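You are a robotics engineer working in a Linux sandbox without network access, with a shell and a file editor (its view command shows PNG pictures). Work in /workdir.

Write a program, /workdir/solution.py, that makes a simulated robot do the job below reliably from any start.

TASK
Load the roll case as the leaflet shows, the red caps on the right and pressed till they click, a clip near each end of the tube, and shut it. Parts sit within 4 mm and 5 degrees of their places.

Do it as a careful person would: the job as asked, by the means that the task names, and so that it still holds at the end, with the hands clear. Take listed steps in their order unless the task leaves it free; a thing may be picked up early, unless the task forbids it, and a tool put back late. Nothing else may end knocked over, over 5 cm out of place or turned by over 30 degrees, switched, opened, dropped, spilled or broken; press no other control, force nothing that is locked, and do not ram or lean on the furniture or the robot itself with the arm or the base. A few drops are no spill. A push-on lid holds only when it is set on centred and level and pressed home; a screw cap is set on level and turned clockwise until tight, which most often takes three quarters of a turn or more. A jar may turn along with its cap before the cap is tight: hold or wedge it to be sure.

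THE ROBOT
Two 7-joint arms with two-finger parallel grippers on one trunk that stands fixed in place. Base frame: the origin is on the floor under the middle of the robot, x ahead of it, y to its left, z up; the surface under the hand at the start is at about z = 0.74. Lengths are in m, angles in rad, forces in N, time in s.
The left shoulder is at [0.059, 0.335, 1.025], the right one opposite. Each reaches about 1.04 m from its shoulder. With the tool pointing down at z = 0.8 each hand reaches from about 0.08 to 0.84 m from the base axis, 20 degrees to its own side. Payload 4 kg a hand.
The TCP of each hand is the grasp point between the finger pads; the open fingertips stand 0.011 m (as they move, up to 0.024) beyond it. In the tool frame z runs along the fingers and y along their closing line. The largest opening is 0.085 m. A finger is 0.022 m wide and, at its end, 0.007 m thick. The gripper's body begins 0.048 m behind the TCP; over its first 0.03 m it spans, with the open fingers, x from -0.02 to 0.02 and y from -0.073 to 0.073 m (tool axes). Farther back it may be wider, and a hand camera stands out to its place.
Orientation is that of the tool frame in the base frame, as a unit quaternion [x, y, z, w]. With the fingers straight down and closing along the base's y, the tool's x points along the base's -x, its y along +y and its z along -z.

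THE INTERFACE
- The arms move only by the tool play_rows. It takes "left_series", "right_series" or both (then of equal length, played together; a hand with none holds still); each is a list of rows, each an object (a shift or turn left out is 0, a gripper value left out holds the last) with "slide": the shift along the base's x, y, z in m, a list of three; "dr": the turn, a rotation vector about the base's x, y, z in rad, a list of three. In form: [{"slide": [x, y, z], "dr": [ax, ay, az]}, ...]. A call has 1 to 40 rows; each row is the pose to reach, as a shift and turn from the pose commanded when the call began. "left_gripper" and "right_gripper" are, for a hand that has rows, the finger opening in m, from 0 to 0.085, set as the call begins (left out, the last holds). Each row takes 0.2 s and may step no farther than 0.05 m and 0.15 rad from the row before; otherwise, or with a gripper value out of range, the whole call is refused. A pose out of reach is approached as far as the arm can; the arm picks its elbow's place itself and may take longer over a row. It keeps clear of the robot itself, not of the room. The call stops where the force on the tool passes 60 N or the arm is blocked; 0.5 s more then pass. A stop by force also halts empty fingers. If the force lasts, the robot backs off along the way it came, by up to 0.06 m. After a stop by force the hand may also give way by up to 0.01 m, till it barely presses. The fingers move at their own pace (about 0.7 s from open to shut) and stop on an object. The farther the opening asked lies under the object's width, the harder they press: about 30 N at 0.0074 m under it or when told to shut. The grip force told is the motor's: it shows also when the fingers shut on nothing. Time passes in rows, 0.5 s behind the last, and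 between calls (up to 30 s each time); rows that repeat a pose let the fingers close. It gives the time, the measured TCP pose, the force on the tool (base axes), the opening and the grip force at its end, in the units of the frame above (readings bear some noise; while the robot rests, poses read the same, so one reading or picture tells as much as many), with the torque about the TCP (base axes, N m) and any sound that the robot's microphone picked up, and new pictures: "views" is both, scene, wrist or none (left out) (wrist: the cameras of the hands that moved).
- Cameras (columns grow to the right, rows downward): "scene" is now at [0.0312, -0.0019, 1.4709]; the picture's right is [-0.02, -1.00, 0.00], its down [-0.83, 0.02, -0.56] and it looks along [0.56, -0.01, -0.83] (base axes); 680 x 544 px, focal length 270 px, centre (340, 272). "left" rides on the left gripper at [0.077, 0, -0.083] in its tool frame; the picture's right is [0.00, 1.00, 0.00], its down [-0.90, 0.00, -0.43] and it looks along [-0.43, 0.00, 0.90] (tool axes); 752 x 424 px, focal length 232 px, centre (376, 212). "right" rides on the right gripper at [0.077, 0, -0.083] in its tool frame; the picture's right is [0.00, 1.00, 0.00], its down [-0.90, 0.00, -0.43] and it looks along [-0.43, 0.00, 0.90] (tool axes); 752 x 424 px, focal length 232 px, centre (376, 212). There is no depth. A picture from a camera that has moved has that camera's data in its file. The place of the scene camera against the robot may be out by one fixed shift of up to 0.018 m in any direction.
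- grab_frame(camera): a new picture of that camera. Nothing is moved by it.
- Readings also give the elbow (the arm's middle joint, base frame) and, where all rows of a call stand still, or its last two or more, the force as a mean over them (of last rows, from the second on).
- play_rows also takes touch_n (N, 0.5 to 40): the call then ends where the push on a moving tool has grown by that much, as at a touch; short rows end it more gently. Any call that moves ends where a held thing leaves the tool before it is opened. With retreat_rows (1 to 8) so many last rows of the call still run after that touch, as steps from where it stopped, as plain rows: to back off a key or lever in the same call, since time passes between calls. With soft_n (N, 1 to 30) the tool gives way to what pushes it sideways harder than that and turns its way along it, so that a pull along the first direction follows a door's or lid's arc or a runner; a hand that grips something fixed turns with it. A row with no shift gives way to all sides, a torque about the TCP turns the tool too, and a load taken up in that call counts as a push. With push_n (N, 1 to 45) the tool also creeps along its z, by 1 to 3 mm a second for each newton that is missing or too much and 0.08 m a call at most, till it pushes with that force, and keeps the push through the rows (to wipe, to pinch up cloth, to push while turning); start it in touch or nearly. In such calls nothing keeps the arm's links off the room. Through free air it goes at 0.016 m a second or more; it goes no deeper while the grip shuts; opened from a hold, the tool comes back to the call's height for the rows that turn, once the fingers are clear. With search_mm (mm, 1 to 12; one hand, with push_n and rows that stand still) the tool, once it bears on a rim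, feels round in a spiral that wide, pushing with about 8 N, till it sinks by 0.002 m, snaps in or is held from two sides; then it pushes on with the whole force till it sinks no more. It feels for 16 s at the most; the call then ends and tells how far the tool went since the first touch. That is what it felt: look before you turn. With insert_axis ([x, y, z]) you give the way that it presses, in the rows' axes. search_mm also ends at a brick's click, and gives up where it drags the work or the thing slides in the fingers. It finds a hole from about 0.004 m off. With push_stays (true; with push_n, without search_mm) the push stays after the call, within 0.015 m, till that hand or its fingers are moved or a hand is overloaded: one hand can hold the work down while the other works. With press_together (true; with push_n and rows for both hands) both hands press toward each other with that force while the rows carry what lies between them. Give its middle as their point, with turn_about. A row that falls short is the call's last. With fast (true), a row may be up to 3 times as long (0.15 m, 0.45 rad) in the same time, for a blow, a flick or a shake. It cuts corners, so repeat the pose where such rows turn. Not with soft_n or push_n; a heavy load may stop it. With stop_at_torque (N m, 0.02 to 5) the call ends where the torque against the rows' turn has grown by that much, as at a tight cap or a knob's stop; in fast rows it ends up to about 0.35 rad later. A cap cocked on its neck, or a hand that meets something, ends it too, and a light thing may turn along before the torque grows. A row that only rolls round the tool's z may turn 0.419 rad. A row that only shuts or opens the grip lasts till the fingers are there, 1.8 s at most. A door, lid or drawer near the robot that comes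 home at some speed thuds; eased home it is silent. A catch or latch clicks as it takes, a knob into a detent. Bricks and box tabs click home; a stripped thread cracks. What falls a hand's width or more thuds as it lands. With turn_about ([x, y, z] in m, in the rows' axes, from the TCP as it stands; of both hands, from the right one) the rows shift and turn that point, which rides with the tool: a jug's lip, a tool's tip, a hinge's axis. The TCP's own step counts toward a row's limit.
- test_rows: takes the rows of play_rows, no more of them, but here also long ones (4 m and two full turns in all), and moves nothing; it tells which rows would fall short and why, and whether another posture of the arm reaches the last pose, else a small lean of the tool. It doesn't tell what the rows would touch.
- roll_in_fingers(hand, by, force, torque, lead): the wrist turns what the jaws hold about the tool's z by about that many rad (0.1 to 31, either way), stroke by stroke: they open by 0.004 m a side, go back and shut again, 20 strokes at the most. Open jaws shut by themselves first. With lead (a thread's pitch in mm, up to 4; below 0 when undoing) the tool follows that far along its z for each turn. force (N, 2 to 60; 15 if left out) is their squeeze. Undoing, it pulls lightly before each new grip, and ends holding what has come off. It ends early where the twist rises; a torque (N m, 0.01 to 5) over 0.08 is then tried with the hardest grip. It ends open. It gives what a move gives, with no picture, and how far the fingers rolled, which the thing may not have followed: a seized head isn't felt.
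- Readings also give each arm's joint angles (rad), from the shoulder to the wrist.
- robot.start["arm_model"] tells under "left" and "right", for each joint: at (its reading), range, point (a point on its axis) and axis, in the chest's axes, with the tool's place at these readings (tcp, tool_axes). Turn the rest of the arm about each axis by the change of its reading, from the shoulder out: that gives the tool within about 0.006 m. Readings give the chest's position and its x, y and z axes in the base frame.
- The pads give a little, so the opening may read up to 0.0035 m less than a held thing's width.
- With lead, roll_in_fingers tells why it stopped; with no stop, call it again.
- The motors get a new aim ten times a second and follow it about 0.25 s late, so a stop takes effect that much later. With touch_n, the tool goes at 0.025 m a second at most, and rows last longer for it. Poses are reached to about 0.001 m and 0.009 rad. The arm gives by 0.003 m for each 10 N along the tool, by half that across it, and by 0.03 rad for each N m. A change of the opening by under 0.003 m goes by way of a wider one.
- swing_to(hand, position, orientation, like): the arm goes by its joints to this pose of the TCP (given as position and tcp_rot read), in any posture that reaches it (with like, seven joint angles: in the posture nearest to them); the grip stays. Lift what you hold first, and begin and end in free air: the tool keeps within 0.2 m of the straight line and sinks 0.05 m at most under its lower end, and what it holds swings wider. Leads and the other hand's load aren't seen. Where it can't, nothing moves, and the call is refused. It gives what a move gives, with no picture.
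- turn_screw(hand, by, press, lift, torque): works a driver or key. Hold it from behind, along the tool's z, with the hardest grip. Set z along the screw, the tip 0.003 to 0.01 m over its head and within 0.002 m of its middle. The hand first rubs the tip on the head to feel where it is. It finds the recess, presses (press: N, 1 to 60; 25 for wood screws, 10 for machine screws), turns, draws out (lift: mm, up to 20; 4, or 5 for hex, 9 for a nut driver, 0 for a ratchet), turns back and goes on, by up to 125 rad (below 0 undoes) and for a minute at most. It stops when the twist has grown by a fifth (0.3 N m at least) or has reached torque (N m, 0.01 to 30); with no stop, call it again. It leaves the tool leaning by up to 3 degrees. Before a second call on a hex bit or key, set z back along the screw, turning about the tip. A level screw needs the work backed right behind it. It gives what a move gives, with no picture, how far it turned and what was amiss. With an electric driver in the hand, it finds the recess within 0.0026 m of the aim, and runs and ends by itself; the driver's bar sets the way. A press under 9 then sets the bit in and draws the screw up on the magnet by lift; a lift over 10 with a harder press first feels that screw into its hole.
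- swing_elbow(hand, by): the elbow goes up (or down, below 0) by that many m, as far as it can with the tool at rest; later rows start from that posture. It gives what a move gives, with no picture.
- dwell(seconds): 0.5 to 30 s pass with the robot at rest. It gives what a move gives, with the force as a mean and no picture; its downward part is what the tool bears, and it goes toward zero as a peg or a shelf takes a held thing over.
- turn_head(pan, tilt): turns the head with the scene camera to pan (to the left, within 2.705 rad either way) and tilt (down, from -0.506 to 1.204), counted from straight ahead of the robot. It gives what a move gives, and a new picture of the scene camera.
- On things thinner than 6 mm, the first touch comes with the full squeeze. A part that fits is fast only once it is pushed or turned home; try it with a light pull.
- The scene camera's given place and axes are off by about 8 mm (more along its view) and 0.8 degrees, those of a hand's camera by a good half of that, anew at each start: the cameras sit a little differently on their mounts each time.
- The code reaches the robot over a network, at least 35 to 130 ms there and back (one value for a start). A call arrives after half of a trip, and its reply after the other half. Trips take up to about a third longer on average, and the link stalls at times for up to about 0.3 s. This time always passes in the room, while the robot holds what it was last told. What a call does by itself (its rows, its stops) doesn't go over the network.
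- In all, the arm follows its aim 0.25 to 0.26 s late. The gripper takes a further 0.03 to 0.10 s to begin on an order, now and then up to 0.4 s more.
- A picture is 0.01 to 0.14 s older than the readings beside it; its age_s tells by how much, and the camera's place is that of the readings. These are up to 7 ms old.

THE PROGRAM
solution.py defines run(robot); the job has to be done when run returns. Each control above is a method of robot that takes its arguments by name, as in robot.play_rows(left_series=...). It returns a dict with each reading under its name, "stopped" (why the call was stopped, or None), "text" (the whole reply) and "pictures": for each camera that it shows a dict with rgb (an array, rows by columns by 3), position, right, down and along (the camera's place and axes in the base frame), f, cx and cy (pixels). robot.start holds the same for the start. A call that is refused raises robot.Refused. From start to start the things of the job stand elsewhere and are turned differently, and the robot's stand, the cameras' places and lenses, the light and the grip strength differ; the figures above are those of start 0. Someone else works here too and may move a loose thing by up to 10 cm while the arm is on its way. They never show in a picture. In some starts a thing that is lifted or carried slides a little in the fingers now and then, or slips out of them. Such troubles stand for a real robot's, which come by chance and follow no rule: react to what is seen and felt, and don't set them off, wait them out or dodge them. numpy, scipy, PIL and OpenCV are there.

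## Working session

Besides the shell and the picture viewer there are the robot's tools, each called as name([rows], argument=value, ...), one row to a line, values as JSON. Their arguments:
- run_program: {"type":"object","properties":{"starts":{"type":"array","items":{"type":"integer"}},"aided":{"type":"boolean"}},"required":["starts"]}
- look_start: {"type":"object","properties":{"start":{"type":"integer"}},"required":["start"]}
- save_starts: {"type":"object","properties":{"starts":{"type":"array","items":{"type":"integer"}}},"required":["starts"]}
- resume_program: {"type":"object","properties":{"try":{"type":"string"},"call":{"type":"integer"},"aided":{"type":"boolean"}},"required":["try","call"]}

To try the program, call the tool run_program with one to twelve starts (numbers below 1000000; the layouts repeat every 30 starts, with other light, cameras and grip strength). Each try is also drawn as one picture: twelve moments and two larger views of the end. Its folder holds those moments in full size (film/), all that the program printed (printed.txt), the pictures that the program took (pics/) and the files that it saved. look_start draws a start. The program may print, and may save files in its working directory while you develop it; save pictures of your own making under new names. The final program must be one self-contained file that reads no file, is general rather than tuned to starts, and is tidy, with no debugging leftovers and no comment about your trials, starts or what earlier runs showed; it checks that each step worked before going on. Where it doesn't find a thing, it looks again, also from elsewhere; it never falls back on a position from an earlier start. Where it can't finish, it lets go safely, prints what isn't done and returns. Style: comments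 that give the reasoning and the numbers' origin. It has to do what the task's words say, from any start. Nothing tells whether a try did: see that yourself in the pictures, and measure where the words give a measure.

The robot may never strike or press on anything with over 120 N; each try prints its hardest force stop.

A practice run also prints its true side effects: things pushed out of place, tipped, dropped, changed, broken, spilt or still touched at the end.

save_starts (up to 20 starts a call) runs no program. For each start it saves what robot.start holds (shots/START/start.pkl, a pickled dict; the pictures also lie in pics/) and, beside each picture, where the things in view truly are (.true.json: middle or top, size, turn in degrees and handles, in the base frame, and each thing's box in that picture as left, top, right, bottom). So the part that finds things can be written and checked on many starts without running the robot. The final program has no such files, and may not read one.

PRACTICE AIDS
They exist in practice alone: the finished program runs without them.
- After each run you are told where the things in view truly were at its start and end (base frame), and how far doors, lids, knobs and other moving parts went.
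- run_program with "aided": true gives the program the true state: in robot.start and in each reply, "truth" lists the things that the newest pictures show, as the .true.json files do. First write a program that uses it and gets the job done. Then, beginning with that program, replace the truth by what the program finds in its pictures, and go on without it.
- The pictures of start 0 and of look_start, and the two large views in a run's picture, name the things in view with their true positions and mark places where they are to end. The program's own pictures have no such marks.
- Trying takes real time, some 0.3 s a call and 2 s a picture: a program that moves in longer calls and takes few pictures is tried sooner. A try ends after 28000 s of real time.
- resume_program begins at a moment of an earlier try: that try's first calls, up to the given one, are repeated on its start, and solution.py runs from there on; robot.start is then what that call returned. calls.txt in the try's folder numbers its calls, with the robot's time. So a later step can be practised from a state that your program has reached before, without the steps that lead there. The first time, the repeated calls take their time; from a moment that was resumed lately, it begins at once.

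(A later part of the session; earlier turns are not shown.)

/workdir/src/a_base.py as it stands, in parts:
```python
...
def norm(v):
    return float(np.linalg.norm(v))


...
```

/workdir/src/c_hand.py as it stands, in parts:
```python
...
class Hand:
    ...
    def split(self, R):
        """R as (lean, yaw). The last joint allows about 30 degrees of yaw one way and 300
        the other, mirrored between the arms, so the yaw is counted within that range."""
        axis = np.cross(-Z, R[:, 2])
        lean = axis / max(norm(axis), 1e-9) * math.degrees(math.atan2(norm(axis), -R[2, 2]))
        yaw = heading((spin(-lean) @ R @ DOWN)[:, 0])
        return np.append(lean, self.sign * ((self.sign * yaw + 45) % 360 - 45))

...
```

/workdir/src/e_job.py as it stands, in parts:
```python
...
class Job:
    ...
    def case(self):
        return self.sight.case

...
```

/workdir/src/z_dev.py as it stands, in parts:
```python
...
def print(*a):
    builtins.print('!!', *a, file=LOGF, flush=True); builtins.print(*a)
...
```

run_program(starts=[400,401,402,403,404,405,406,407,408,409,410,411], aided=false)

```text
start 400: the program ran to its end; ended at 1603 s after 1275 calls; force stops 0; side effects: none; picture: runs/048_start400/film.png
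truly, at the start (base frame, m): roll case middle [0.46, 0.016, 0.774], turned -80.0 degrees; clear film roll middle [0.376, 0.346, 0.762], turned -95.0 degrees; aluminium foil roll middle [0.37, 0.276, 0.762], turned -95.0 degrees; parchment roll middle [0.382, 0.416, 0.763], turned -95.0 degrees; roll spindle middle [0.4, -0.218, 0.764], turned -90.0 degrees; roll spindle middle [0.4, -0.266, 0.764], turned -90.0 degrees; roll spindle middle [0.4, -0.314, 0.764], turned -90.0 degrees; guide tube middle [0.4, -0.362, 0.764], turned -90.0 degrees; guide clip middle [0.263, 0.136, 0.759], turned -94.0 degrees; guide clip middle [0.259, 0.09, 0.759], turned -94.0 degrees; spindle cap middle [0.256, 0.04, 0.754], turned 86.0 degrees; spindle cap middle [0.273, -0.026, 0.754], turned 104.0 degrees; spindle cap middle [0.278, -0.146, 0.75], turned -163.0 degrees; roll case lid middle [0.616, 0.044, 0.917], turned to 112.0 degrees (shut 0.0, open 112.0); roll tray middle [0.376, 0.346, 0.745], turned -95.0 degrees; spindle tray middle [0.4, -0.29, 0.752], turned -90.0 degrees
truly, at the end (base frame, m): roll case middle [0.46, 0.015, 0.774], turned -80.0 degrees; clear film roll middle [0.423, 0.009, 0.777], turned 10.0 degrees; aluminium foil roll middle [0.48, 0.017, 0.777], turned 10.0 degrees; parchment roll middle [0.539, 0.029, 0.777], turned 10.0 degrees; roll spindle middle [0.538, 0.03, 0.784], turned -170.0 degrees; roll spindle middle [0.48, 0.02, 0.784], turned -170.0 degrees; roll spindle middle [0.424, 0.01, 0.784], turned -170.0 degrees; guide tube middle [0.371, 0.0, 0.792], turned -170.0 degrees; guide clip middle [0.392, -0.112, 0.791], turned -170.0 degrees; guide clip middle [0.352, 0.111, 0.791], turned 10.0 degrees; spindle cap middle [0.453, -0.161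, 0.784], turned 10.0 degrees; spindle cap middle [0.511, -0.15, 0.784], turned -170.0 degrees; spindle cap middle [0.568, -0.14, 0.784], turned -170.0 degrees; red tea towel middle [0.308, -0.702, 0.758]; blue dish cloth middle [0.54, -0.697, 0.759]; roll tray middle [0.376, 0.346, 0.745], turned -95.0 degrees
truly, parts that move: roll case lid turns from 0 (shut) to 112 (open) degrees: 112 at the start, -0 to 112 on the way, -0 at the end
the spindle cap has been moved

start 401: the program ran to its end; ended at 1531 s after 1145 calls; force stops 0; side effects: none; picture: runs/048_start401/film.png
truly, at the start (base frame, m): roll case middle [0.56, 0.047, 0.774], turned -94.0 degrees; clear film roll middle [0.488, 0.353, 0.762], turned -91.0 degrees; aluminium foil roll middle [0.487, 0.283, 0.762], turned -91.0 degrees; parchment roll middle [0.49, 0.423, 0.763], turned -91.0 degrees; roll spindle middle [0.51, -0.222, 0.764], turned -82.0 degrees; roll spindle middle [0.517, -0.269, 0.764], turned -82.0 degrees; roll spindle middle [0.523, -0.317, 0.764], turned -82.0 degrees; guide tube middle [0.53, -0.364, 0.764], turned -82.0 degrees; guide clip middle [0.364, 0.194, 0.755], turned 33.0 degrees; guide clip middle [0.361, 0.071, 0.759], turned -90.0 degrees; spindle cap middle [0.361, 0.021, 0.754], turned 90.0 degrees; spindle cap middle [0.3, -0.021, 0.75], turned -76.0 degrees; spindle cap middle [0.286, -0.119, 0.75], turned -27.0 degrees; roll case lid middle [0.718, 0.035, 0.917], turned to 112.0 degrees (shut 0.0, open 112.0); roll tray middle [0.488, 0.353, 0.745], turned -91.0 degrees; spindle tray middle [0.52, -0.292, 0.752], turned -82.0 degrees
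truly, at the end (base frame, m): roll case middle [0.559, 0.046, 0.774], turned -94.0 degrees; clear film roll middle [0.521, 0.048, 0.777], turned -4.0 degrees; aluminium foil roll middle [0.581, 0.044, 0.777], turned -4.0 degrees; parchment roll middle [0.637, 0.041, 0.777], turned -5.0 degrees; roll spindle middle [0.638, 0.042, 0.784], turned 176.0 degrees; roll spindle middle [0.58, 0.046, 0.784], turned 176.0 degrees; roll spindle middle [0.522, 0.049, 0.784], turned 176.0 degrees; guide tube middle [0.471, 0.053, 0.792], turned 176.0 degrees; guide clip middle [0.463, -0.06, 0.791], turned 176.0 degrees; guide clip middle [0.478, 0.166, 0.791], turned -4.0 degrees; spindle cap middle [0.511, -0.123, 0.784], turned -8.0 degrees; spindle cap middle [0.569, -0.127, 0.784], turned -4.0 degrees; spindle cap middle [0.625, -0.131, 0.784], turned -4.0 degrees; red tea towel middle [0.408, -0.702, 0.758]; blue dish cloth middle [0.64, -0.697, 0.759]; roll tray middle [0.488, 0.353, 0.745], turned -91.0 degrees
truly, parts that move: roll case lid turns from 0 (shut) to 112 (open) degrees: 112 at the start, -0 to 112 on the way, -0 at the end

start 402: the program ran to its end; ended at 1406 s after 1084 calls; force stops 0; side effects: none; picture: runs/048_start402/film.png
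truly, at the start (base frame, m): roll case middle [0.599, 0.002, 0.774], turned -91.0 degrees; clear film roll middle [0.55, 0.3, 0.762], turned -90.0 degrees; aluminium foil roll middle [0.55, 0.23, 0.762], turned -90.0 degrees; parchment roll middle [0.55, 0.37, 0.763], turned -90.0 degrees; roll spindle middle [0.551, -0.245, 0.764], turned -85.0 degrees; roll spindle middle [0.555, -0.293, 0.764], turned -85.0 degrees; roll spindle middle [0.56, -0.341, 0.764], turned -85.0 degrees; guide tube middle [0.564, -0.389, 0.764], turned -85.0 degrees; guide clip middle [0.394, 0.156, 0.755], turned 45.0 degrees; guide clip middle [0.4, 0.078, 0.759], turned -36.0 degrees; spindle cap middle [0.418, -0.031, 0.754], turned 88.0 degrees; spindle cap middle [0.416, -0.079, 0.754], turned 88.0 degrees; spindle cap middle [0.343, -0.122, 0.75], turned 27.0 degrees; roll tray middle [0.55, 0.3, 0.745], turned -90.0 degrees; spindle tray middle [0.557, -0.317, 0.752], turned -85.0 degrees; fittings tray middle [0.418, -0.031, 0.745], turned -92.0 degrees
truly, at the end (base frame, m): roll case middle [0.599, 0.002, 0.774], turned -91.0 degrees; clear film roll middle [0.562, 0.002, 0.777], turned -1.0 degrees; aluminium foil roll middle [0.619, 0.001, 0.776], turned -1.0 degrees; parchment roll middle [0.678, 0.0, 0.777], turned -1.0 degrees; roll spindle middle [0.678, 0.001, 0.784], turned 179.0 degrees; roll spindle middle [0.62, 0.002, 0.784], turned 179.0 degrees; roll spindle middle [0.562, 0.004, 0.784], turned 179.0 degrees; guide tube middle [0.509, 0.003, 0.792], turned 179.0 degrees; guide clip middle [0.507, -0.11, 0.791], turned -1.0 degrees; guide clip middle [0.512, 0.117, 0.791], turned -1.0 degrees; spindle cap middle [0.559, -0.169, 0.784], turned -1.0 degrees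; spindle cap middle [0.616, -0.171, 0.784], turned 179.0 degrees; spindle cap middle [0.674, -0.172, 0.784], turned 179.0 degrees; red tea towel middle [0.458, -0.752, 0.758]
truly, parts that move: roll case lid turns from 0 (shut) to 112 (open) degrees: 112 at the start, -0 to 112 on the way, -0 at the end

start 403: the program ran to its end; ended at 1477 s after 1155 calls; force stops 0; side effects: none; picture: runs/048_start403/film.png
truly, at the start (base frame, m): roll case middle [0.501, 0.022, 0.774], turned -91.0 degrees; clear film roll middle [0.427, 0.355, 0.762], turned -83.0 degrees; aluminium foil roll middle [0.436, 0.285, 0.762], turned -83.0 degrees; parchment roll middle [0.418, 0.424, 0.763], turned -83.0 degrees; roll spindle middle [0.47, -0.202, 0.764], turned -90.0 degrees; roll spindle middle [0.471, -0.25, 0.764], turned -90.0 degrees; roll spindle middle [0.471, -0.298, 0.764], turned -90.0 degrees; guide tube middle [0.471, -0.346, 0.764], turned -90.0 degrees; guide clip middle [0.256, 0.162, 0.755], turned -149.0 degrees; guide clip middle [0.311, 0.106, 0.759], turned -86.0 degrees; spindle cap middle [0.243, 0.049, 0.75], turned -145.0 degrees; spindle cap middle [0.318, 0.008, 0.754], turned 94.0 degrees; spindle cap middle [0.246, -0.142, 0.75], turned -21.0 degrees; roll case lid middle [0.66, 0.019, 0.917], turned to 112.0 degrees (shut 0.0, open 112.0); spindle tray middle [0.471, -0.273, 0.752], turned -90.0 degrees; fittings tray middle [0.314, 0.056, 0.745], turned -86.0 degrees
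truly, at the end (base frame, m): roll case middle [0.501, 0.022, 0.774], turned -91.0 degrees; clear film roll middle [0.463, 0.023, 0.777], turned -1.0 degrees; aluminium foil roll middle [0.522, 0.022, 0.777], turned -1.0 degrees; parchment roll middle [0.58, 0.02, 0.777], turned -1.0 degrees; roll spindle middle [0.581, 0.022, 0.784], turned 179.0 degrees; roll spindle middle [0.523, 0.023, 0.784], turned 179.0 degrees; roll spindle middle [0.465, 0.024, 0.784], turned 179.0 degrees; guide tube middle [0.412, 0.024, 0.792], turned 179.0 degrees; guide clip middle [0.41, -0.089, 0.791], turned 179.0 degrees; guide clip middle [0.414, 0.138, 0.791], turned -1.0 degrees; spindle cap middle [0.462, -0.149, 0.784], turned 179.0 degrees; spindle cap middle [0.519, -0.15, 0.784], turned 179.0 degrees; spindle cap middle [0.578, -0.151, 0.784], turned -1.0 degrees; red tea towel middle [0.358, -0.702, 0.758]; blue dish cloth middle [0.59, -0.697, 0.759]; roll tray middle [0.427, 0.355, 0.745], turned -83.0 degrees
truly, parts that move: roll case lid turns from 0 (shut) to 112 (open) degrees: 112 at the start, -0 to 112 on the way, -0 at the end

start 404: the program ran to its end; ended at 1545 s after 1175 calls; force stops 0; side effects: none; picture: runs/048_start404/film.png
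truly, at the start (base frame, m): roll case middle [0.626, 0.025, 0.774], turned -102.0 degrees; clear film roll middle [0.572, 0.342, 0.762], turned -89.0 degrees; aluminium foil roll middle [0.573, 0.272, 0.762], turned -89.0 degrees; parchment roll middle [0.571, 0.412, 0.763], turned -89.0 degrees; roll spindle middle [0.551, -0.216, 0.764], turned -91.0 degrees; roll spindle middle [0.55, -0.264, 0.764], turned -91.0 degrees; roll spindle middle [0.549, -0.312, 0.764], turned -91.0 degrees; guide tube middle [0.547, -0.36, 0.764], turned -91.0 degrees; guide clip middle [0.361, 0.18, 0.755], turned 28.0 degrees; guide clip middle [0.431, 0.057, 0.759], turned -150.0 degrees; spindle cap middle [0.408, 0.012, 0.754], turned 91.0 degrees; spindle cap middle [0.409, -0.036, 0.754], turned 91.0 degrees; spindle cap middle [0.34, -0.101, 0.75], turned 89.0 degrees; roll tray middle [0.572, 0.342, 0.745], turned -89.0 degrees; fittings tray middle [0.408, 0.012, 0.745], turned -89.0 degrees; spindle tray middle [0.549, -0.287, 0.752], turned -91.0 degrees
truly, at the end (base frame, m): roll case middle [0.626, 0.025, 0.774], turned -102.0 degrees; clear film roll middle [0.591, 0.033, 0.777], turned -12.0 degrees; aluminium foil roll middle [0.645, 0.02, 0.777], turned -12.0 degrees; parchment roll middle [0.703, 0.01, 0.777], turned -12.0 degrees; roll spindle middle [0.704, 0.009, 0.784], turned 168.0 degrees; roll spindle middle [0.647, 0.022, 0.784], turned 168.0 degrees; roll spindle middle [0.591, 0.034, 0.784], turned 168.0 degrees; guide tube middle [0.539, 0.045, 0.792], turned 168.0 degrees; guide clip middle [0.515, -0.065, 0.791], turned 168.0 degrees; guide clip middle [0.563, 0.155, 0.791], turned 168.0 degrees; spindle cap middle [0.554, -0.135, 0.784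], turned -12.0 degrees; spindle cap middle [0.609, -0.147, 0.784], turned -13.0 degrees; spindle cap middle [0.667, -0.16, 0.784], turned 168.0 degrees; red tea towel middle [0.458, -0.702, 0.758]; blue dish cloth middle [0.69, -0.697, 0.759]
truly, parts that move: roll case lid turns from 0 (shut) to 112 (open) degrees: 112 at the start, -0 to 112 on the way, -0 at the end

start 405: the program ran to its end; ended at 1553 s after 1199 calls; force stops 0; side effects: none; picture: runs/048_start405/film.png
truly, at the start (base frame, m): roll case middle [0.567, 0.084, 0.774], turned -81.0 degrees; clear film roll middle [0.474, 0.389, 0.762], turned -91.0 degrees; aluminium foil roll middle [0.474, 0.319, 0.762], turned -91.0 degrees; parchment roll middle [0.475, 0.459, 0.763], turned -91.0 degrees; roll spindle middle [0.5, -0.168, 0.764], turned -90.0 degrees; roll spindle middle [0.5, -0.216, 0.764], turned -90.0 degrees; roll spindle middle [0.5, -0.264, 0.764], turned -90.0 degrees; guide tube middle [0.5, -0.312, 0.764], turned -90.0 degrees; guide clip middle [0.34, 0.186, 0.759], turned 13.0 degrees; guide clip middle [0.364, 0.122, 0.759], turned -86.0 degrees; spindle cap middle [0.298, 0.041, 0.75], turned 66.0 degrees; spindle cap middle [0.353, -0.026, 0.754], turned -180.0 degrees; spindle cap middle [0.365, -0.098, 0.75], turned 116.0 degrees; roll tray middle [0.474, 0.389, 0.745], turned -91.0 degrees; spindle tray middle [0.5, -0.24, 0.752], turned -90.0 degrees; fittings tray middle [0.367, 0.072, 0.745], turned -86.0 degrees
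truly, at the end (base frame, m): roll case middle [0.567, 0.084, 0.774], turned -81.0 degrees; clear film roll middle [0.531, 0.076, 0.777], turned 9.0 degrees; aluminium foil roll middle [0.588, 0.086, 0.777], turned 10.0 degrees; parchment roll middle [0.644, 0.098, 0.777], turned 9.0 degrees; roll spindle middle [0.645, 0.098, 0.784], turned -171.0 degrees; roll spindle middle [0.588, 0.088, 0.784], turned -170.0 degrees; roll spindle middle [0.53, 0.078, 0.784], turned -171.0 degrees; guide tube middle [0.479, 0.068, 0.792], turned -171.0 degrees; guide clip middle [0.498, -0.044, 0.791], turned -171.0 degrees; guide clip middle [0.46, 0.179, 0.791], turned 9.0 degrees; spindle cap middle [0.558, -0.092, 0.784], turned 9.0 degrees; spindle cap middle [0.617, -0.083, 0.784], turned -170.0 degrees; spindle cap middle [0.673, -0.073, 0.784], turned -171.0 degrees; red tea towel middle [0.408, -0.652, 0.758]; blue dish cloth middle [0.64, -0.647, 0.759]; roll tray middle [0.474, 0.389, 0.745], turned -91.0 degrees
truly, parts that move: roll case lid turns from 0 (shut) to 112 (open) degrees: 112 at the start, -0 to 112 on the way, -0 at the end

start 406: the program ran to its end; ended at 1473 s after 1105 calls; force stops 0; side effects: none; picture: runs/048_start406/film.png
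truly, at the start (base frame, m): roll case middle [0.603, 0.052, 0.774], turned -91.0 degrees; clear film roll middle [0.546, 0.381, 0.762], turned -84.0 degrees; aluminium foil roll middle [0.554, 0.312, 0.762], turned -84.0 degrees; parchment roll middle [0.539, 0.451, 0.763], turned -84.0 degrees; roll spindle middle [0.55, -0.168, 0.764], turned -90.0 degrees; roll spindle middle [0.55, -0.216, 0.764], turned -90.0 degrees; roll spindle middle [0.55, -0.264, 0.764], turned -90.0 degrees; guide tube middle [0.55, -0.312, 0.764], turned -90.0 degrees; guide clip middle [0.404, 0.166, 0.759], turned -91.0 degrees; guide clip middle [0.403, 0.12, 0.759], turned -91.0 degrees; spindle cap middle [0.403, 0.07, 0.754], turned 89.0 degrees; spindle cap middle [0.422, 0.02, 0.754], turned 81.0 degrees; spindle cap middle [0.382, -0.102, 0.75], turned -176.0 degrees; roll tray middle [0.546, 0.381, 0.745], turned -84.0 degrees; roll case lid middle [0.762, 0.048, 0.917], turned to 112.0 degrees (shut 0.0, open 112.0); spindle tray middle [0.55, -0.24, 0.752], turned -90.0 degrees
truly, at the end (base frame, m): roll case middle [0.603, 0.051, 0.774], turned -91.0 degrees; clear film roll middle [0.566, 0.053, 0.777], turned -1.0 degrees; aluminium foil roll middle [0.625, 0.052, 0.776], turned -1.0 degrees; parchment roll middle [0.684, 0.05, 0.777], turned -1.0 degrees; roll spindle middle [0.683, 0.051, 0.784], turned 179.0 degrees; roll spindle middle [0.625, 0.052, 0.784], turned 179.0 degrees; roll spindle middle [0.567, 0.053, 0.784], turned 179.0 degrees; guide tube middle [0.514, 0.053, 0.792], turned 179.0 degrees; guide clip middle [0.511, -0.06, 0.791], turned 179.0 degrees; guide clip middle [0.516, 0.166, 0.791], turned 179.0 degrees; spindle cap middle [0.563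, -0.12, 0.784], turned -2.0 degrees; spindle cap middle [0.621, -0.121, 0.784], turned -1.0 degrees; spindle cap middle [0.679, -0.122, 0.784], turned 179.0 degrees; red tea towel middle [0.458, -0.652, 0.758]; roll tray middle [0.546, 0.381, 0.745], turned -84.0 degrees; blue dish cloth middle [0.69, -0.647, 0.759]
truly, parts that move: roll case lid turns from 0 (shut) to 112 (open) degrees: 112 at the start, -0 to 112 on the way, -0 at the end

start 407: the program ran to its end; ended at 1692 s after 1229 calls; force stops 0; side effects: none; picture: runs/048_start407/film.png
truly, at the start (base frame, m): roll case middle [0.563, 0.008, 0.774], turned -88.0 degrees; clear film roll middle [0.553, 0.302, 0.762], turned -89.0 degrees; aluminium foil roll middle [0.554, 0.232, 0.762], turned -89.0 degrees; parchment roll middle [0.553, 0.372, 0.763], turned -89.0 degrees; roll spindle middle [0.524, -0.265, 0.764], turned -87.0 degrees; roll spindle middle [0.526, -0.313, 0.764], turned -87.0 degrees; roll spindle middle [0.528, -0.361, 0.764], turned -87.0 degrees; guide tube middle [0.531, -0.409, 0.764], turned -87.0 degrees; guide clip middle [0.3, 0.176, 0.755], turned -30.0 degrees; guide clip middle [0.287, 0.071, 0.755], turned 163.0 degrees; spindle cap middle [0.36, -0.014, 0.754], turned 88.0 degrees; spindle cap middle [0.358, -0.062, 0.754], turned 88.0 degrees; spindle cap middle [0.362, -0.128, 0.754], turned -151.0 degrees; spindle tray middle [0.527, -0.337, 0.752], turned -87.0 degrees; roll case lid middle [0.721, 0.012, 0.917], turned to 112.0 degrees (shut 0.0, open 112.0); fittings tray middle [0.36, -0.014, 0.745], turned -92.0 degrees
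truly, at the end (base frame, m): roll case middle [0.616, -0.031, 0.774], turned -85.0 degrees; clear film roll middle [0.58, -0.035, 0.777], turned 5.0 degrees; aluminium foil roll middle [0.637, -0.029, 0.776], turned 5.0 degrees; parchment roll middle [0.696, -0.023, 0.777], turned 5.0 degrees; roll spindle middle [0.694, -0.023, 0.784], turned -175.0 degrees; roll spindle middle [0.637, -0.028, 0.784], turned -175.0 degrees; roll spindle middle [0.579, -0.034, 0.784], turned -175.0 degrees; guide tube middle [0.527, -0.039, 0.792], turned -175.0 degrees; guide clip middle [0.537, -0.152, 0.791], turned -175.0 degrees; guide clip middle [0.516, 0.074, 0.791], turned -175.0 degrees; spindle cap middle [0.595, -0.206, 0.784], turned 5.0 degrees; spindle cap middle [0.652, -0.201, 0.784], turned 5.0 degrees; spindle cap middle [0.71, -0.195, 0.784], turned 5.0 degrees; red tea towel middle [0.408, -0.752, 0.758]; blue dish cloth middle [0.64, -0.747, 0.759]; spindle tray middle [0.527, -0.338, 0.752], turned -87.0 degrees
truly, parts that move: roll case lid turns from 0 (shut) to 112 (open) degrees: 112 at the start, -0 to 112 on the way, -0 at the end
the case has been moved

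start 408: the program ran to its end; ended at 1312 s after 1003 calls; force stops 0; side effects: none; picture: runs/048_start408/film.png
truly, at the start (base frame, m): roll case middle [0.624, -0.037, 0.774], turned -86.0 degrees; clear film roll middle [0.573, 0.298, 0.762], turned -90.0 degrees; aluminium foil roll middle [0.573, 0.228, 0.762], turned -90.0 degrees; parchment roll middle [0.573, 0.368, 0.763], turned -90.0 degrees; roll spindle middle [0.545, -0.267, 0.764], turned -90.0 degrees; roll spindle middle [0.545, -0.315, 0.764], turned -90.0 degrees; roll spindle middle [0.545, -0.363, 0.764], turned -90.0 degrees; guide tube middle [0.545, -0.411, 0.764], turned -90.0 degrees; guide clip middle [0.408, 0.151, 0.755], turned -162.0 degrees; guide clip middle [0.405, 0.03, 0.759], turned -90.0 degrees; spindle cap middle [0.405, -0.02, 0.754], turned 90.0 degrees; spindle cap middle [0.405, -0.068, 0.754], turned 90.0 degrees; spindle cap middle [0.369, -0.186, 0.75], turned -177.0 degrees; spindle tray middle [0.545, -0.339, 0.752], turned -90.0 degrees; roll case lid middle [0.782, -0.026, 0.917], turned to 112.0 degrees (shut 0.0, open 112.0); fittings tray middle [0.405, -0.02, 0.745], turned -90.0 degrees
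truly, at the end (base frame, m): roll case middle [0.624, -0.037, 0.774], turned -86.0 degrees; clear film roll middle [0.586, -0.04, 0.777], turned 4.0 degrees; aluminium foil roll middle [0.644, -0.035, 0.777], turned 3.0 degrees; parchment roll middle [0.702, -0.031, 0.777], turned 4.0 degrees; roll spindle middle [0.702, -0.031, 0.784], turned -176.0 degrees; roll spindle middle [0.644, -0.035, 0.784], turned -176.0 degrees; roll spindle middle [0.587, -0.039, 0.784], turned -176.0 degrees; guide tube middle [0.534, -0.043, 0.792], turned -176.0 degrees; guide clip middle [0.542, -0.157, 0.791], turned 4.0 degrees; guide clip middle [0.527, 0.07, 0.791], turned 4.0 degrees; spindle cap middle [0.598, -0.211, 0.784], turned -176.0 degrees; spindle cap middle [0.656, -0.207, 0.784], turned 2.0 degrees; spindle cap middle [0.714, -0.203, 0.784], turned -176.0 degrees; red tea towel middle [0.458, -0.752, 0.758]; spindle tray middle [0.545, -0.339, 0.752], turned -90.0 degrees
truly, parts that move: roll case lid turns from 0 (shut) to 112 (open) degrees: 112 at the start, -0 to 112 on the way, -0 at the end

start 409: the program ran to its end; ended at 1460 s after 1163 calls; force stops 0; side effects: none; picture: runs/048_start409/film.png
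truly, at the start (base frame, m): roll case middle [0.536, -0.006, 0.774], turned -85.0 degrees; clear film roll middle [0.479, 0.296, 0.762], turned -90.0 degrees; aluminium foil roll middle [0.479, 0.226, 0.762], turned -90.0 degrees; parchment roll middle [0.48, 0.366, 0.763], turned -90.0 degrees; roll spindle middle [0.554, -0.257, 0.764], turned -92.0 degrees; roll spindle middle [0.552, -0.305, 0.764], turned -92.0 degrees; roll spindle middle [0.55, -0.353, 0.764], turned -92.0 degrees; guide tube middle [0.548, -0.401, 0.764], turned -92.0 degrees; guide clip middle [0.335, 0.13, 0.755], turned 8.0 degrees; guide clip middle [0.342, 0.021, 0.759], turned -94.0 degrees; spindle cap middle [0.339, -0.029, 0.754], turned 86.0 degrees; spindle cap middle [0.336, -0.077, 0.754], turned 86.0 degrees; spindle cap middle [0.314, -0.123, 0.754], turned 7.0 degrees; roll tray middle [0.479, 0.296, 0.745], turned -90.0 degrees; roll case lid middle [0.694, 0.007, 0.917], turned to 112.0 degrees (shut 0.0, open 112.0); fittings tray middle [0.339, -0.029, 0.745], turned -94.0 degrees
truly, at the end (base frame, m): roll case middle [0.536, -0.006, 0.774], turned -85.0 degrees; clear film roll middle [0.499, -0.009, 0.777], turned 4.0 degrees; aluminium foil roll middle [0.557, -0.004, 0.777], turned 4.0 degrees; parchment roll middle [0.615, 0.0, 0.777], turned 5.0 degrees; roll spindle middle [0.614, 0.001, 0.784], turned -176.0 degrees; roll spindle middle [0.557, -0.003, 0.784], turned -175.0 degrees; roll spindle middle [0.498, -0.008, 0.784], turned -176.0 degrees; guide tube middle [0.446, -0.013, 0.792], turned -175.0 degrees; guide clip middle [0.456, -0.125, 0.791], turned -175.0 degrees; guide clip middle [0.438, 0.099, 0.791], turned 5.0 degrees; spindle cap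 middle [0.512, -0.18, 0.784], turned 4.0 degrees; spindle cap middle [0.571, -0.176, 0.784], turned -175.0 degrees; spindle cap middle [0.628, -0.171, 0.784], turned -176.0 degrees; red tea towel middle [0.408, -0.752, 0.758]; blue dish cloth middle [0.64, -0.747, 0.759]
truly, parts that move: roll case lid turns from 0 (shut) to 112 (open) degrees: 112 at the start, -0 to 112 on the way, -0 at the end
the spindle cap has been moved

start 410: the program ran to its end; ended at 1604 s after 1202 calls; force stops 0; side effects: none; picture: runs/048_start410/film.png
truly, at the start (base frame, m): roll case middle [0.523, -0.08, 0.774], turned -97.0 degrees; clear film roll middle [0.475, 0.246, 0.762], turned -86.0 degrees; aluminium foil roll middle [0.479, 0.176, 0.762], turned -86.0 degrees; parchment roll middle [0.47, 0.316, 0.763], turned -86.0 degrees; roll spindle middle [0.437, -0.312, 0.764], turned -89.0 degrees; roll spindle middle [0.438, -0.36, 0.764], turned -89.0 degrees; roll spindle middle [0.438, -0.408, 0.764], turned -89.0 degrees; guide tube middle [0.439, -0.456, 0.764], turned -89.0 degrees; guide clip middle [0.264, 0.122, 0.755], turned -55.0 degrees; guide clip middle [0.319, -0.028, 0.759], turned -96.0 degrees; spindle cap middle [0.314, -0.078, 0.754], turned 84.0 degrees; spindle cap middle [0.309, -0.125, 0.754], turned 84.0 degrees; spindle cap middle [0.306, -0.188, 0.754], turned 73.0 degrees; roll case lid middle [0.68, -0.099, 0.917], turned to 112.0 degrees (shut 0.0, open 112.0); roll tray middle [0.475, 0.246, 0.745], turned -86.0 degrees; spindle tray middle [0.438, -0.383, 0.752], turned -89.0 degrees
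truly, at the end (base frame, m): roll case middle [0.523, -0.08, 0.774], turned -97.0 degrees; clear film roll middle [0.485, -0.075, 0.777], turned -7.0 degrees; aluminium foil roll middle [0.543, -0.082, 0.777], turned -7.0 degrees; parchment roll middle [0.601, -0.089, 0.776], turned -7.0 degrees; roll spindle middle [0.601, -0.089, 0.784], turned 173.0 degrees; roll spindle middle [0.543, -0.081, 0.784], turned 173.0 degrees; roll spindle middle [0.486, -0.074, 0.784], turned 173.0 degrees; guide tube middle [0.434, -0.067, 0.792], turned 173.0 degrees; guide clip middle [0.42, -0.181, 0.791], turned 173.0 degrees; guide clip middle [0.448, 0.045, 0.791], turned -7.0 degrees; spindle cap middle [0.464, -0.246, 0.784], turned -7.0 degrees; spindle cap middle [0.521, -0.253, 0.784], turned -7.0 degrees; spindle cap middle [0.579, -0.26, 0.784], turned 173.0 degrees; red tea towel middle [0.358, -0.802, 0.758]; spindle tray middle [0.438, -0.38, 0.752], turned -90.0 degrees; blue dish cloth middle [0.59, -0.797, 0.759]
truly, parts that move: roll case lid turns from 0 (shut) to 112 (open) degrees: 112 at the start, -0 to 112 on the way, -0 at the end

start 411: the program ran to its end; ended at 1369 s after 1050 calls; force stops 0; side effects: none; picture: runs/048_start411/film.png
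truly, at the start (base frame, m): roll case middle [0.521, 0.054, 0.774], turned -86.0 degrees; clear film roll middle [0.418, 0.396, 0.762], turned -92.0 degrees; aluminium foil roll middle [0.416, 0.326, 0.762], turned -92.0 degrees; parchment roll middle [0.42, 0.466, 0.763], turned -92.0 degrees; roll spindle middle [0.45, -0.169, 0.764], turned -90.0 degrees; roll spindle middle [0.45, -0.217, 0.764], turned -90.0 degrees; roll spindle middle [0.45, -0.265, 0.764], turned -90.0 degrees; guide tube middle [0.45, -0.313, 0.764], turned -90.0 degrees; guide clip middle [0.266, 0.222, 0.755], turned -3.0 degrees; guide clip middle [0.244, 0.039, 0.755], turned -42.0 degrees; spindle cap middle [0.305, 0.08, 0.754], turned 90.0 degrees; spindle cap middle [0.305, 0.032, 0.754], turned 90.0 degrees; spindle cap middle [0.273, -0.076, 0.75], turned -64.0 degrees; roll case lid middle [0.679, 0.065, 0.917], turned to 112.0 degrees (shut 0.0, open 112.0); roll tray middle [0.418, 0.396, 0.745], turned -92.0 degrees; spindle tray middle [0.45, -0.24, 0.752], turned -90.0 degrees
truly, at the end (base frame, m): roll case middle [0.521, 0.054, 0.774], turned -86.0 degrees; clear film roll middle [0.484, 0.053, 0.777], turned 3.0 degrees; aluminium foil roll middle [0.542, 0.056, 0.776], turned 4.0 degrees; parchment roll middle [0.601, 0.058, 0.777], turned 4.0 degrees; roll spindle middle [0.6, 0.06, 0.784], turned -176.0 degrees; roll spindle middle [0.542, 0.056, 0.784], turned -176.0 degrees; roll spindle middle [0.484, 0.053, 0.784], turned -176.0 degrees; guide tube middle [0.432, 0.048, 0.792], turned -176.0 degrees; guide clip middle [0.439, -0.066, 0.791], turned -176.0 degrees; guide clip middle [0.425, 0.162, 0.791], turned 4.0 degrees; spindle cap middle [0.495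, -0.12, 0.784], turned 4.0 degrees; spindle cap middle [0.553, -0.116, 0.784], turned -3.0 degrees; spindle cap middle [0.611, -0.112, 0.784], turned 4.0 degrees; red tea towel middle [0.358, -0.652, 0.758]; blue dish cloth middle [0.59, -0.648, 0.759]; roll tray middle [0.418, 0.396, 0.745], turned -92.0 degrees
truly, parts that move: roll case lid turns from 0 (shut) to 112 (open) degrees: 112 at the start, -0 to 112 on the way, -0 at the end
```

```bash
cd /workdir; ls runs/048_start400; cat runs/048_start400/printed.txt | cut -c1-300 | head; cat dev/final.py
```

```text
calls.txt
film
film.png
pics
printed.txt
solution.py
the spindle cap has been moved
import sys,glob,ast,re
for d in sorted(glob.glob(f'/workdir/runs/{sys.argv[1]}_start*')):
    A={}
    for l in open(d+'/log.txt'):
        if l.startswith('AT '): k,v=l[3:].split(' [',1); A[k]=ast.literal_eval('['+v)
    g=lambda k,c=1:[p[c] for p in sorted(A.get(k,[]))]
    print(d.split('_start')[1],'rolls',g('parchment roll')+g('aluminium foil roll')+g('clear film roll'),'spin',g('roll spindle'),'caps',g('spindle cap'),'tube',A.get('guide tube'),'clips',sorted(g('guide clip')))
```

View /workdir/runs/048_start400/film.png

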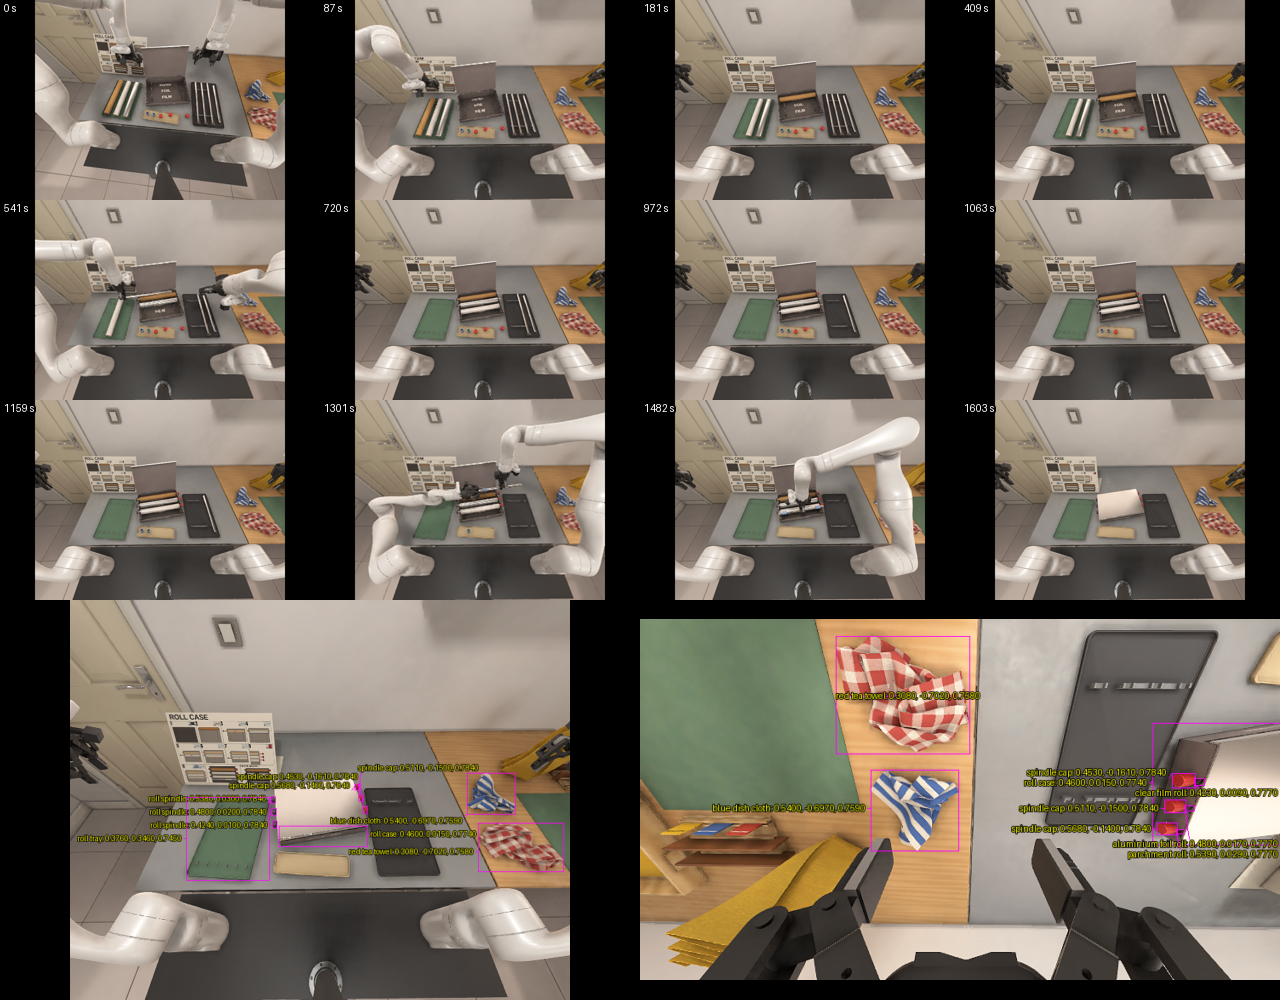

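```bash
cd /workdir && cat > dev/endchk.py <<'E'
import sys,numpy as np
# line: start case(x y yaw) film foil paper spindles(3) tube clips(2) caps(3), mm
for l in sys.stdin:
    v=l.split()
    if not v: continue
    s=v[0]; v=np.array(v[1:],float); c=v[:2]; P=v[3:].reshape(-1,2)
    # yaw from the clips and caps is finer than the rounded degree
    best=None
    T=np.array([(-37,0),(21,0),(79,0),(79,1),(21,1),(-37,1),(-90,0),(-90,-113),(-90,113),(-37,-172),(21,-172),(79,-172)],float)
    for a in np.arange(-.5,.51,.05)+v[2]+90:
        t=np.radians(a); R=np.array([[np.cos(t),-np.sin(t)],[np.sin(t),np.cos(t)]]); L=(P-c)@R
        e=((L-T)[[3,4,5,6,7,8,9,10,11],0]**2).sum()
        if best is None or e<best[0]: best=(e,L)
    L=best[1]; T[3:6,1]=0; D=np.linalg.norm(L-T,axis=1); f=lambda i:' '.join(f'{x:5.1f}' for x in (L-T)[i,1])
    print(s,'rolls',f([0,1,2]),'| sp',f([3,4,5]),'| tube',f([6]),'| clips',f([7,8]),'| caps',f([9,10,11]),'| maxdx %.1f max %.1f'%(abs(L-T)[:,0].max(),D.max()))
E
python dev/endchk.py <<'E'
400 460 15 -80 423 9 480 17 539 29 538 30 480 20 424 10 371 0 392 -112 352 111 453 -161 511 -150 568 -140
401 559 46 -94 521 48 581 44 637 41 638 42 580 46 522 49 471 53 463 -60 478 166 511 -123 569 -127 625 -131
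402 599 2 -91 562 2 619 1 678 0 678 1 620 2 562 4 509 3 507 -110 512 117 559 -169 616 -171 674 -172
403 501 22 -91 463 23 522 22 580 20 581 22 523 23 465 24 412 24 410 -89 414 138 462 -149 519 -150 578 -151
404 626 25 -102 591 33 645 20 703 10 704 9 647 22 591 34 539 45 515 -65 563 155 554 -135 609 -147 667 -160
405 567 84 -81 531 76 588 86 644 98 645 98 588 88 530 78 479 68 498 -44 460 179 558 -92 617 -83 673 -73
406 603 51 -91 566 53 625 52 684 50 683 51 625 52 567 53 514 53 511 -60 516 166 563 -120 621 -121 679 -122
407 616 -31 -85 580 -35 637 -29 696 -23 694 -23 637 -28 579 -34 527 -39 537 -152 516 74 595 -206 652 -201 710 -195
408 624 -37 -86 586 -40 644 -35 702 -31 702 -31 644 -35 587 -39 534 -43 542 -157 527 70 598 -211 656 -207 714 -203
409 536 -6 -85 499 -9 557 -4 615 0 614 1 557 -3 498 -8 446 -13 456 -125 438 99 512 -180 571 -176 628 -171
410 523 -80 -97 485 -75 543 -82 601 -89 601 -89 543 -81 486 -74 434 -67 420 -181 448 45 464 -246 521 -253 579 -260
411 521 54 -86 484 53 542 56 601 58 600 60 542 56 484 53 432 48 439 -66 425 162 495 -120 553 -116 611 -112
E
grep -c "snap" runs/048_start4*/calls.txt; head -3 runs/048_start400/calls.txt | cut -c1-200
```

```text
400 rolls   0.6  -1.5  -0.1 | sp   1.1   1.4   1.4 | tube   0.8 | clips  -0.1   0.5 | caps  -0.0   0.6   0.5 | maxdx 1.2 max 1.8
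401 rolls  -0.6  -0.5   0.2 | sp   1.3   1.4   0.5 | tube   1.1 | clips   0.8   1.3 | caps   0.2   0.1  -0.2 | maxdx 1.7 max 2.0
402 rolls  -0.8  -0.6  -0.3 | sp   0.7   0.5   1.2 | tube  -1.0 | clips  -1.0   0.1 | caps   0.2  -0.6  -0.3 | maxdx 1.0 max 1.2
403 rolls   0.4   0.3  -0.8 | sp   1.2   1.3   1.5 | tube   0.7 | clips   0.7   1.7 | caps   0.4   0.3   0.2 | maxdx 1.3 max 2.1
404 rolls   0.4  -0.8   1.7 | sp   1.0   1.5   1.3 | tube   1.0 | clips   1.4   0.6 | caps   0.3   0.3  -0.0 | maxdx 1.4 max 1.8
405 rolls  -1.9  -1.5   1.1 | sp   0.9   0.5   0.2 | tube  -1.3 | clips  -1.9  -1.6 | caps  -0.1  -1.0  -0.3 | maxdx 0.9 max 2.0
406 rolls   1.3   1.4   0.5 | sp   1.5   1.4   1.3 | tube   0.4 | clips   0.3   0.4 | caps   0.3   0.4   0.4 | maxdx 2.0 max 2.1
407 rolls  -0.8   0.1   0.8 | sp   1.0   1.1   0.3 | tube   0.0 | clips  -0.4   0.6 | caps  -0.4  -0.5   0.2 | maxdx 1.4 max 1.6
408 rolls  -0.5   0.7   1.0 | sp   1.0   0.7   0.4 | tube  -0.2 | clips  -1.5   0.0 | caps   0.0   0.3   0.5 | maxdx 1.1 max 1.5
409 rolls  -0.1   0.3  -0.2 | sp   0.9   1.3   1.0 | tube   0.1 | clips   0.6  -0.6 | caps   0.4  -0.2   0.3 | maxdx 1.0 max 1.4
410 rolls   0.1   0.6   1.1 | sp   1.1   1.6   1.2 | tube   1.4 | clips  -0.4   1.3 | caps  -0.2   0.2   0.7 | maxdx 1.3 max 1.9
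411 rolls   1.4   0.7  -1.1 | sp   1.0   0.7   1.4 | tube  -0.3 | clips  -1.5   0.9 | caps   0.0   0.3   0.6 | maxdx 1.1 max 1.6
runs/048_start400/calls.txt:0
runs/048_start401/calls.txt:0
runs/048_start402/calls.txt:0
runs/048_start403/calls.txt:0
runs/048_start404/calls.txt:0
runs/048_start405/calls.txt:0
runs/048_start406/calls.txt:0
runs/048_start407/calls.txt:0
runs/048_start408/calls.txt:0
runs/048_start409/calls.txt:0
runs/048_start410/calls.txt:0
runs/048_start411/calls.txt:0
1 2.3 s swing_elbow
2 3.6 s play_rows
3 5.6 s play_rows
```

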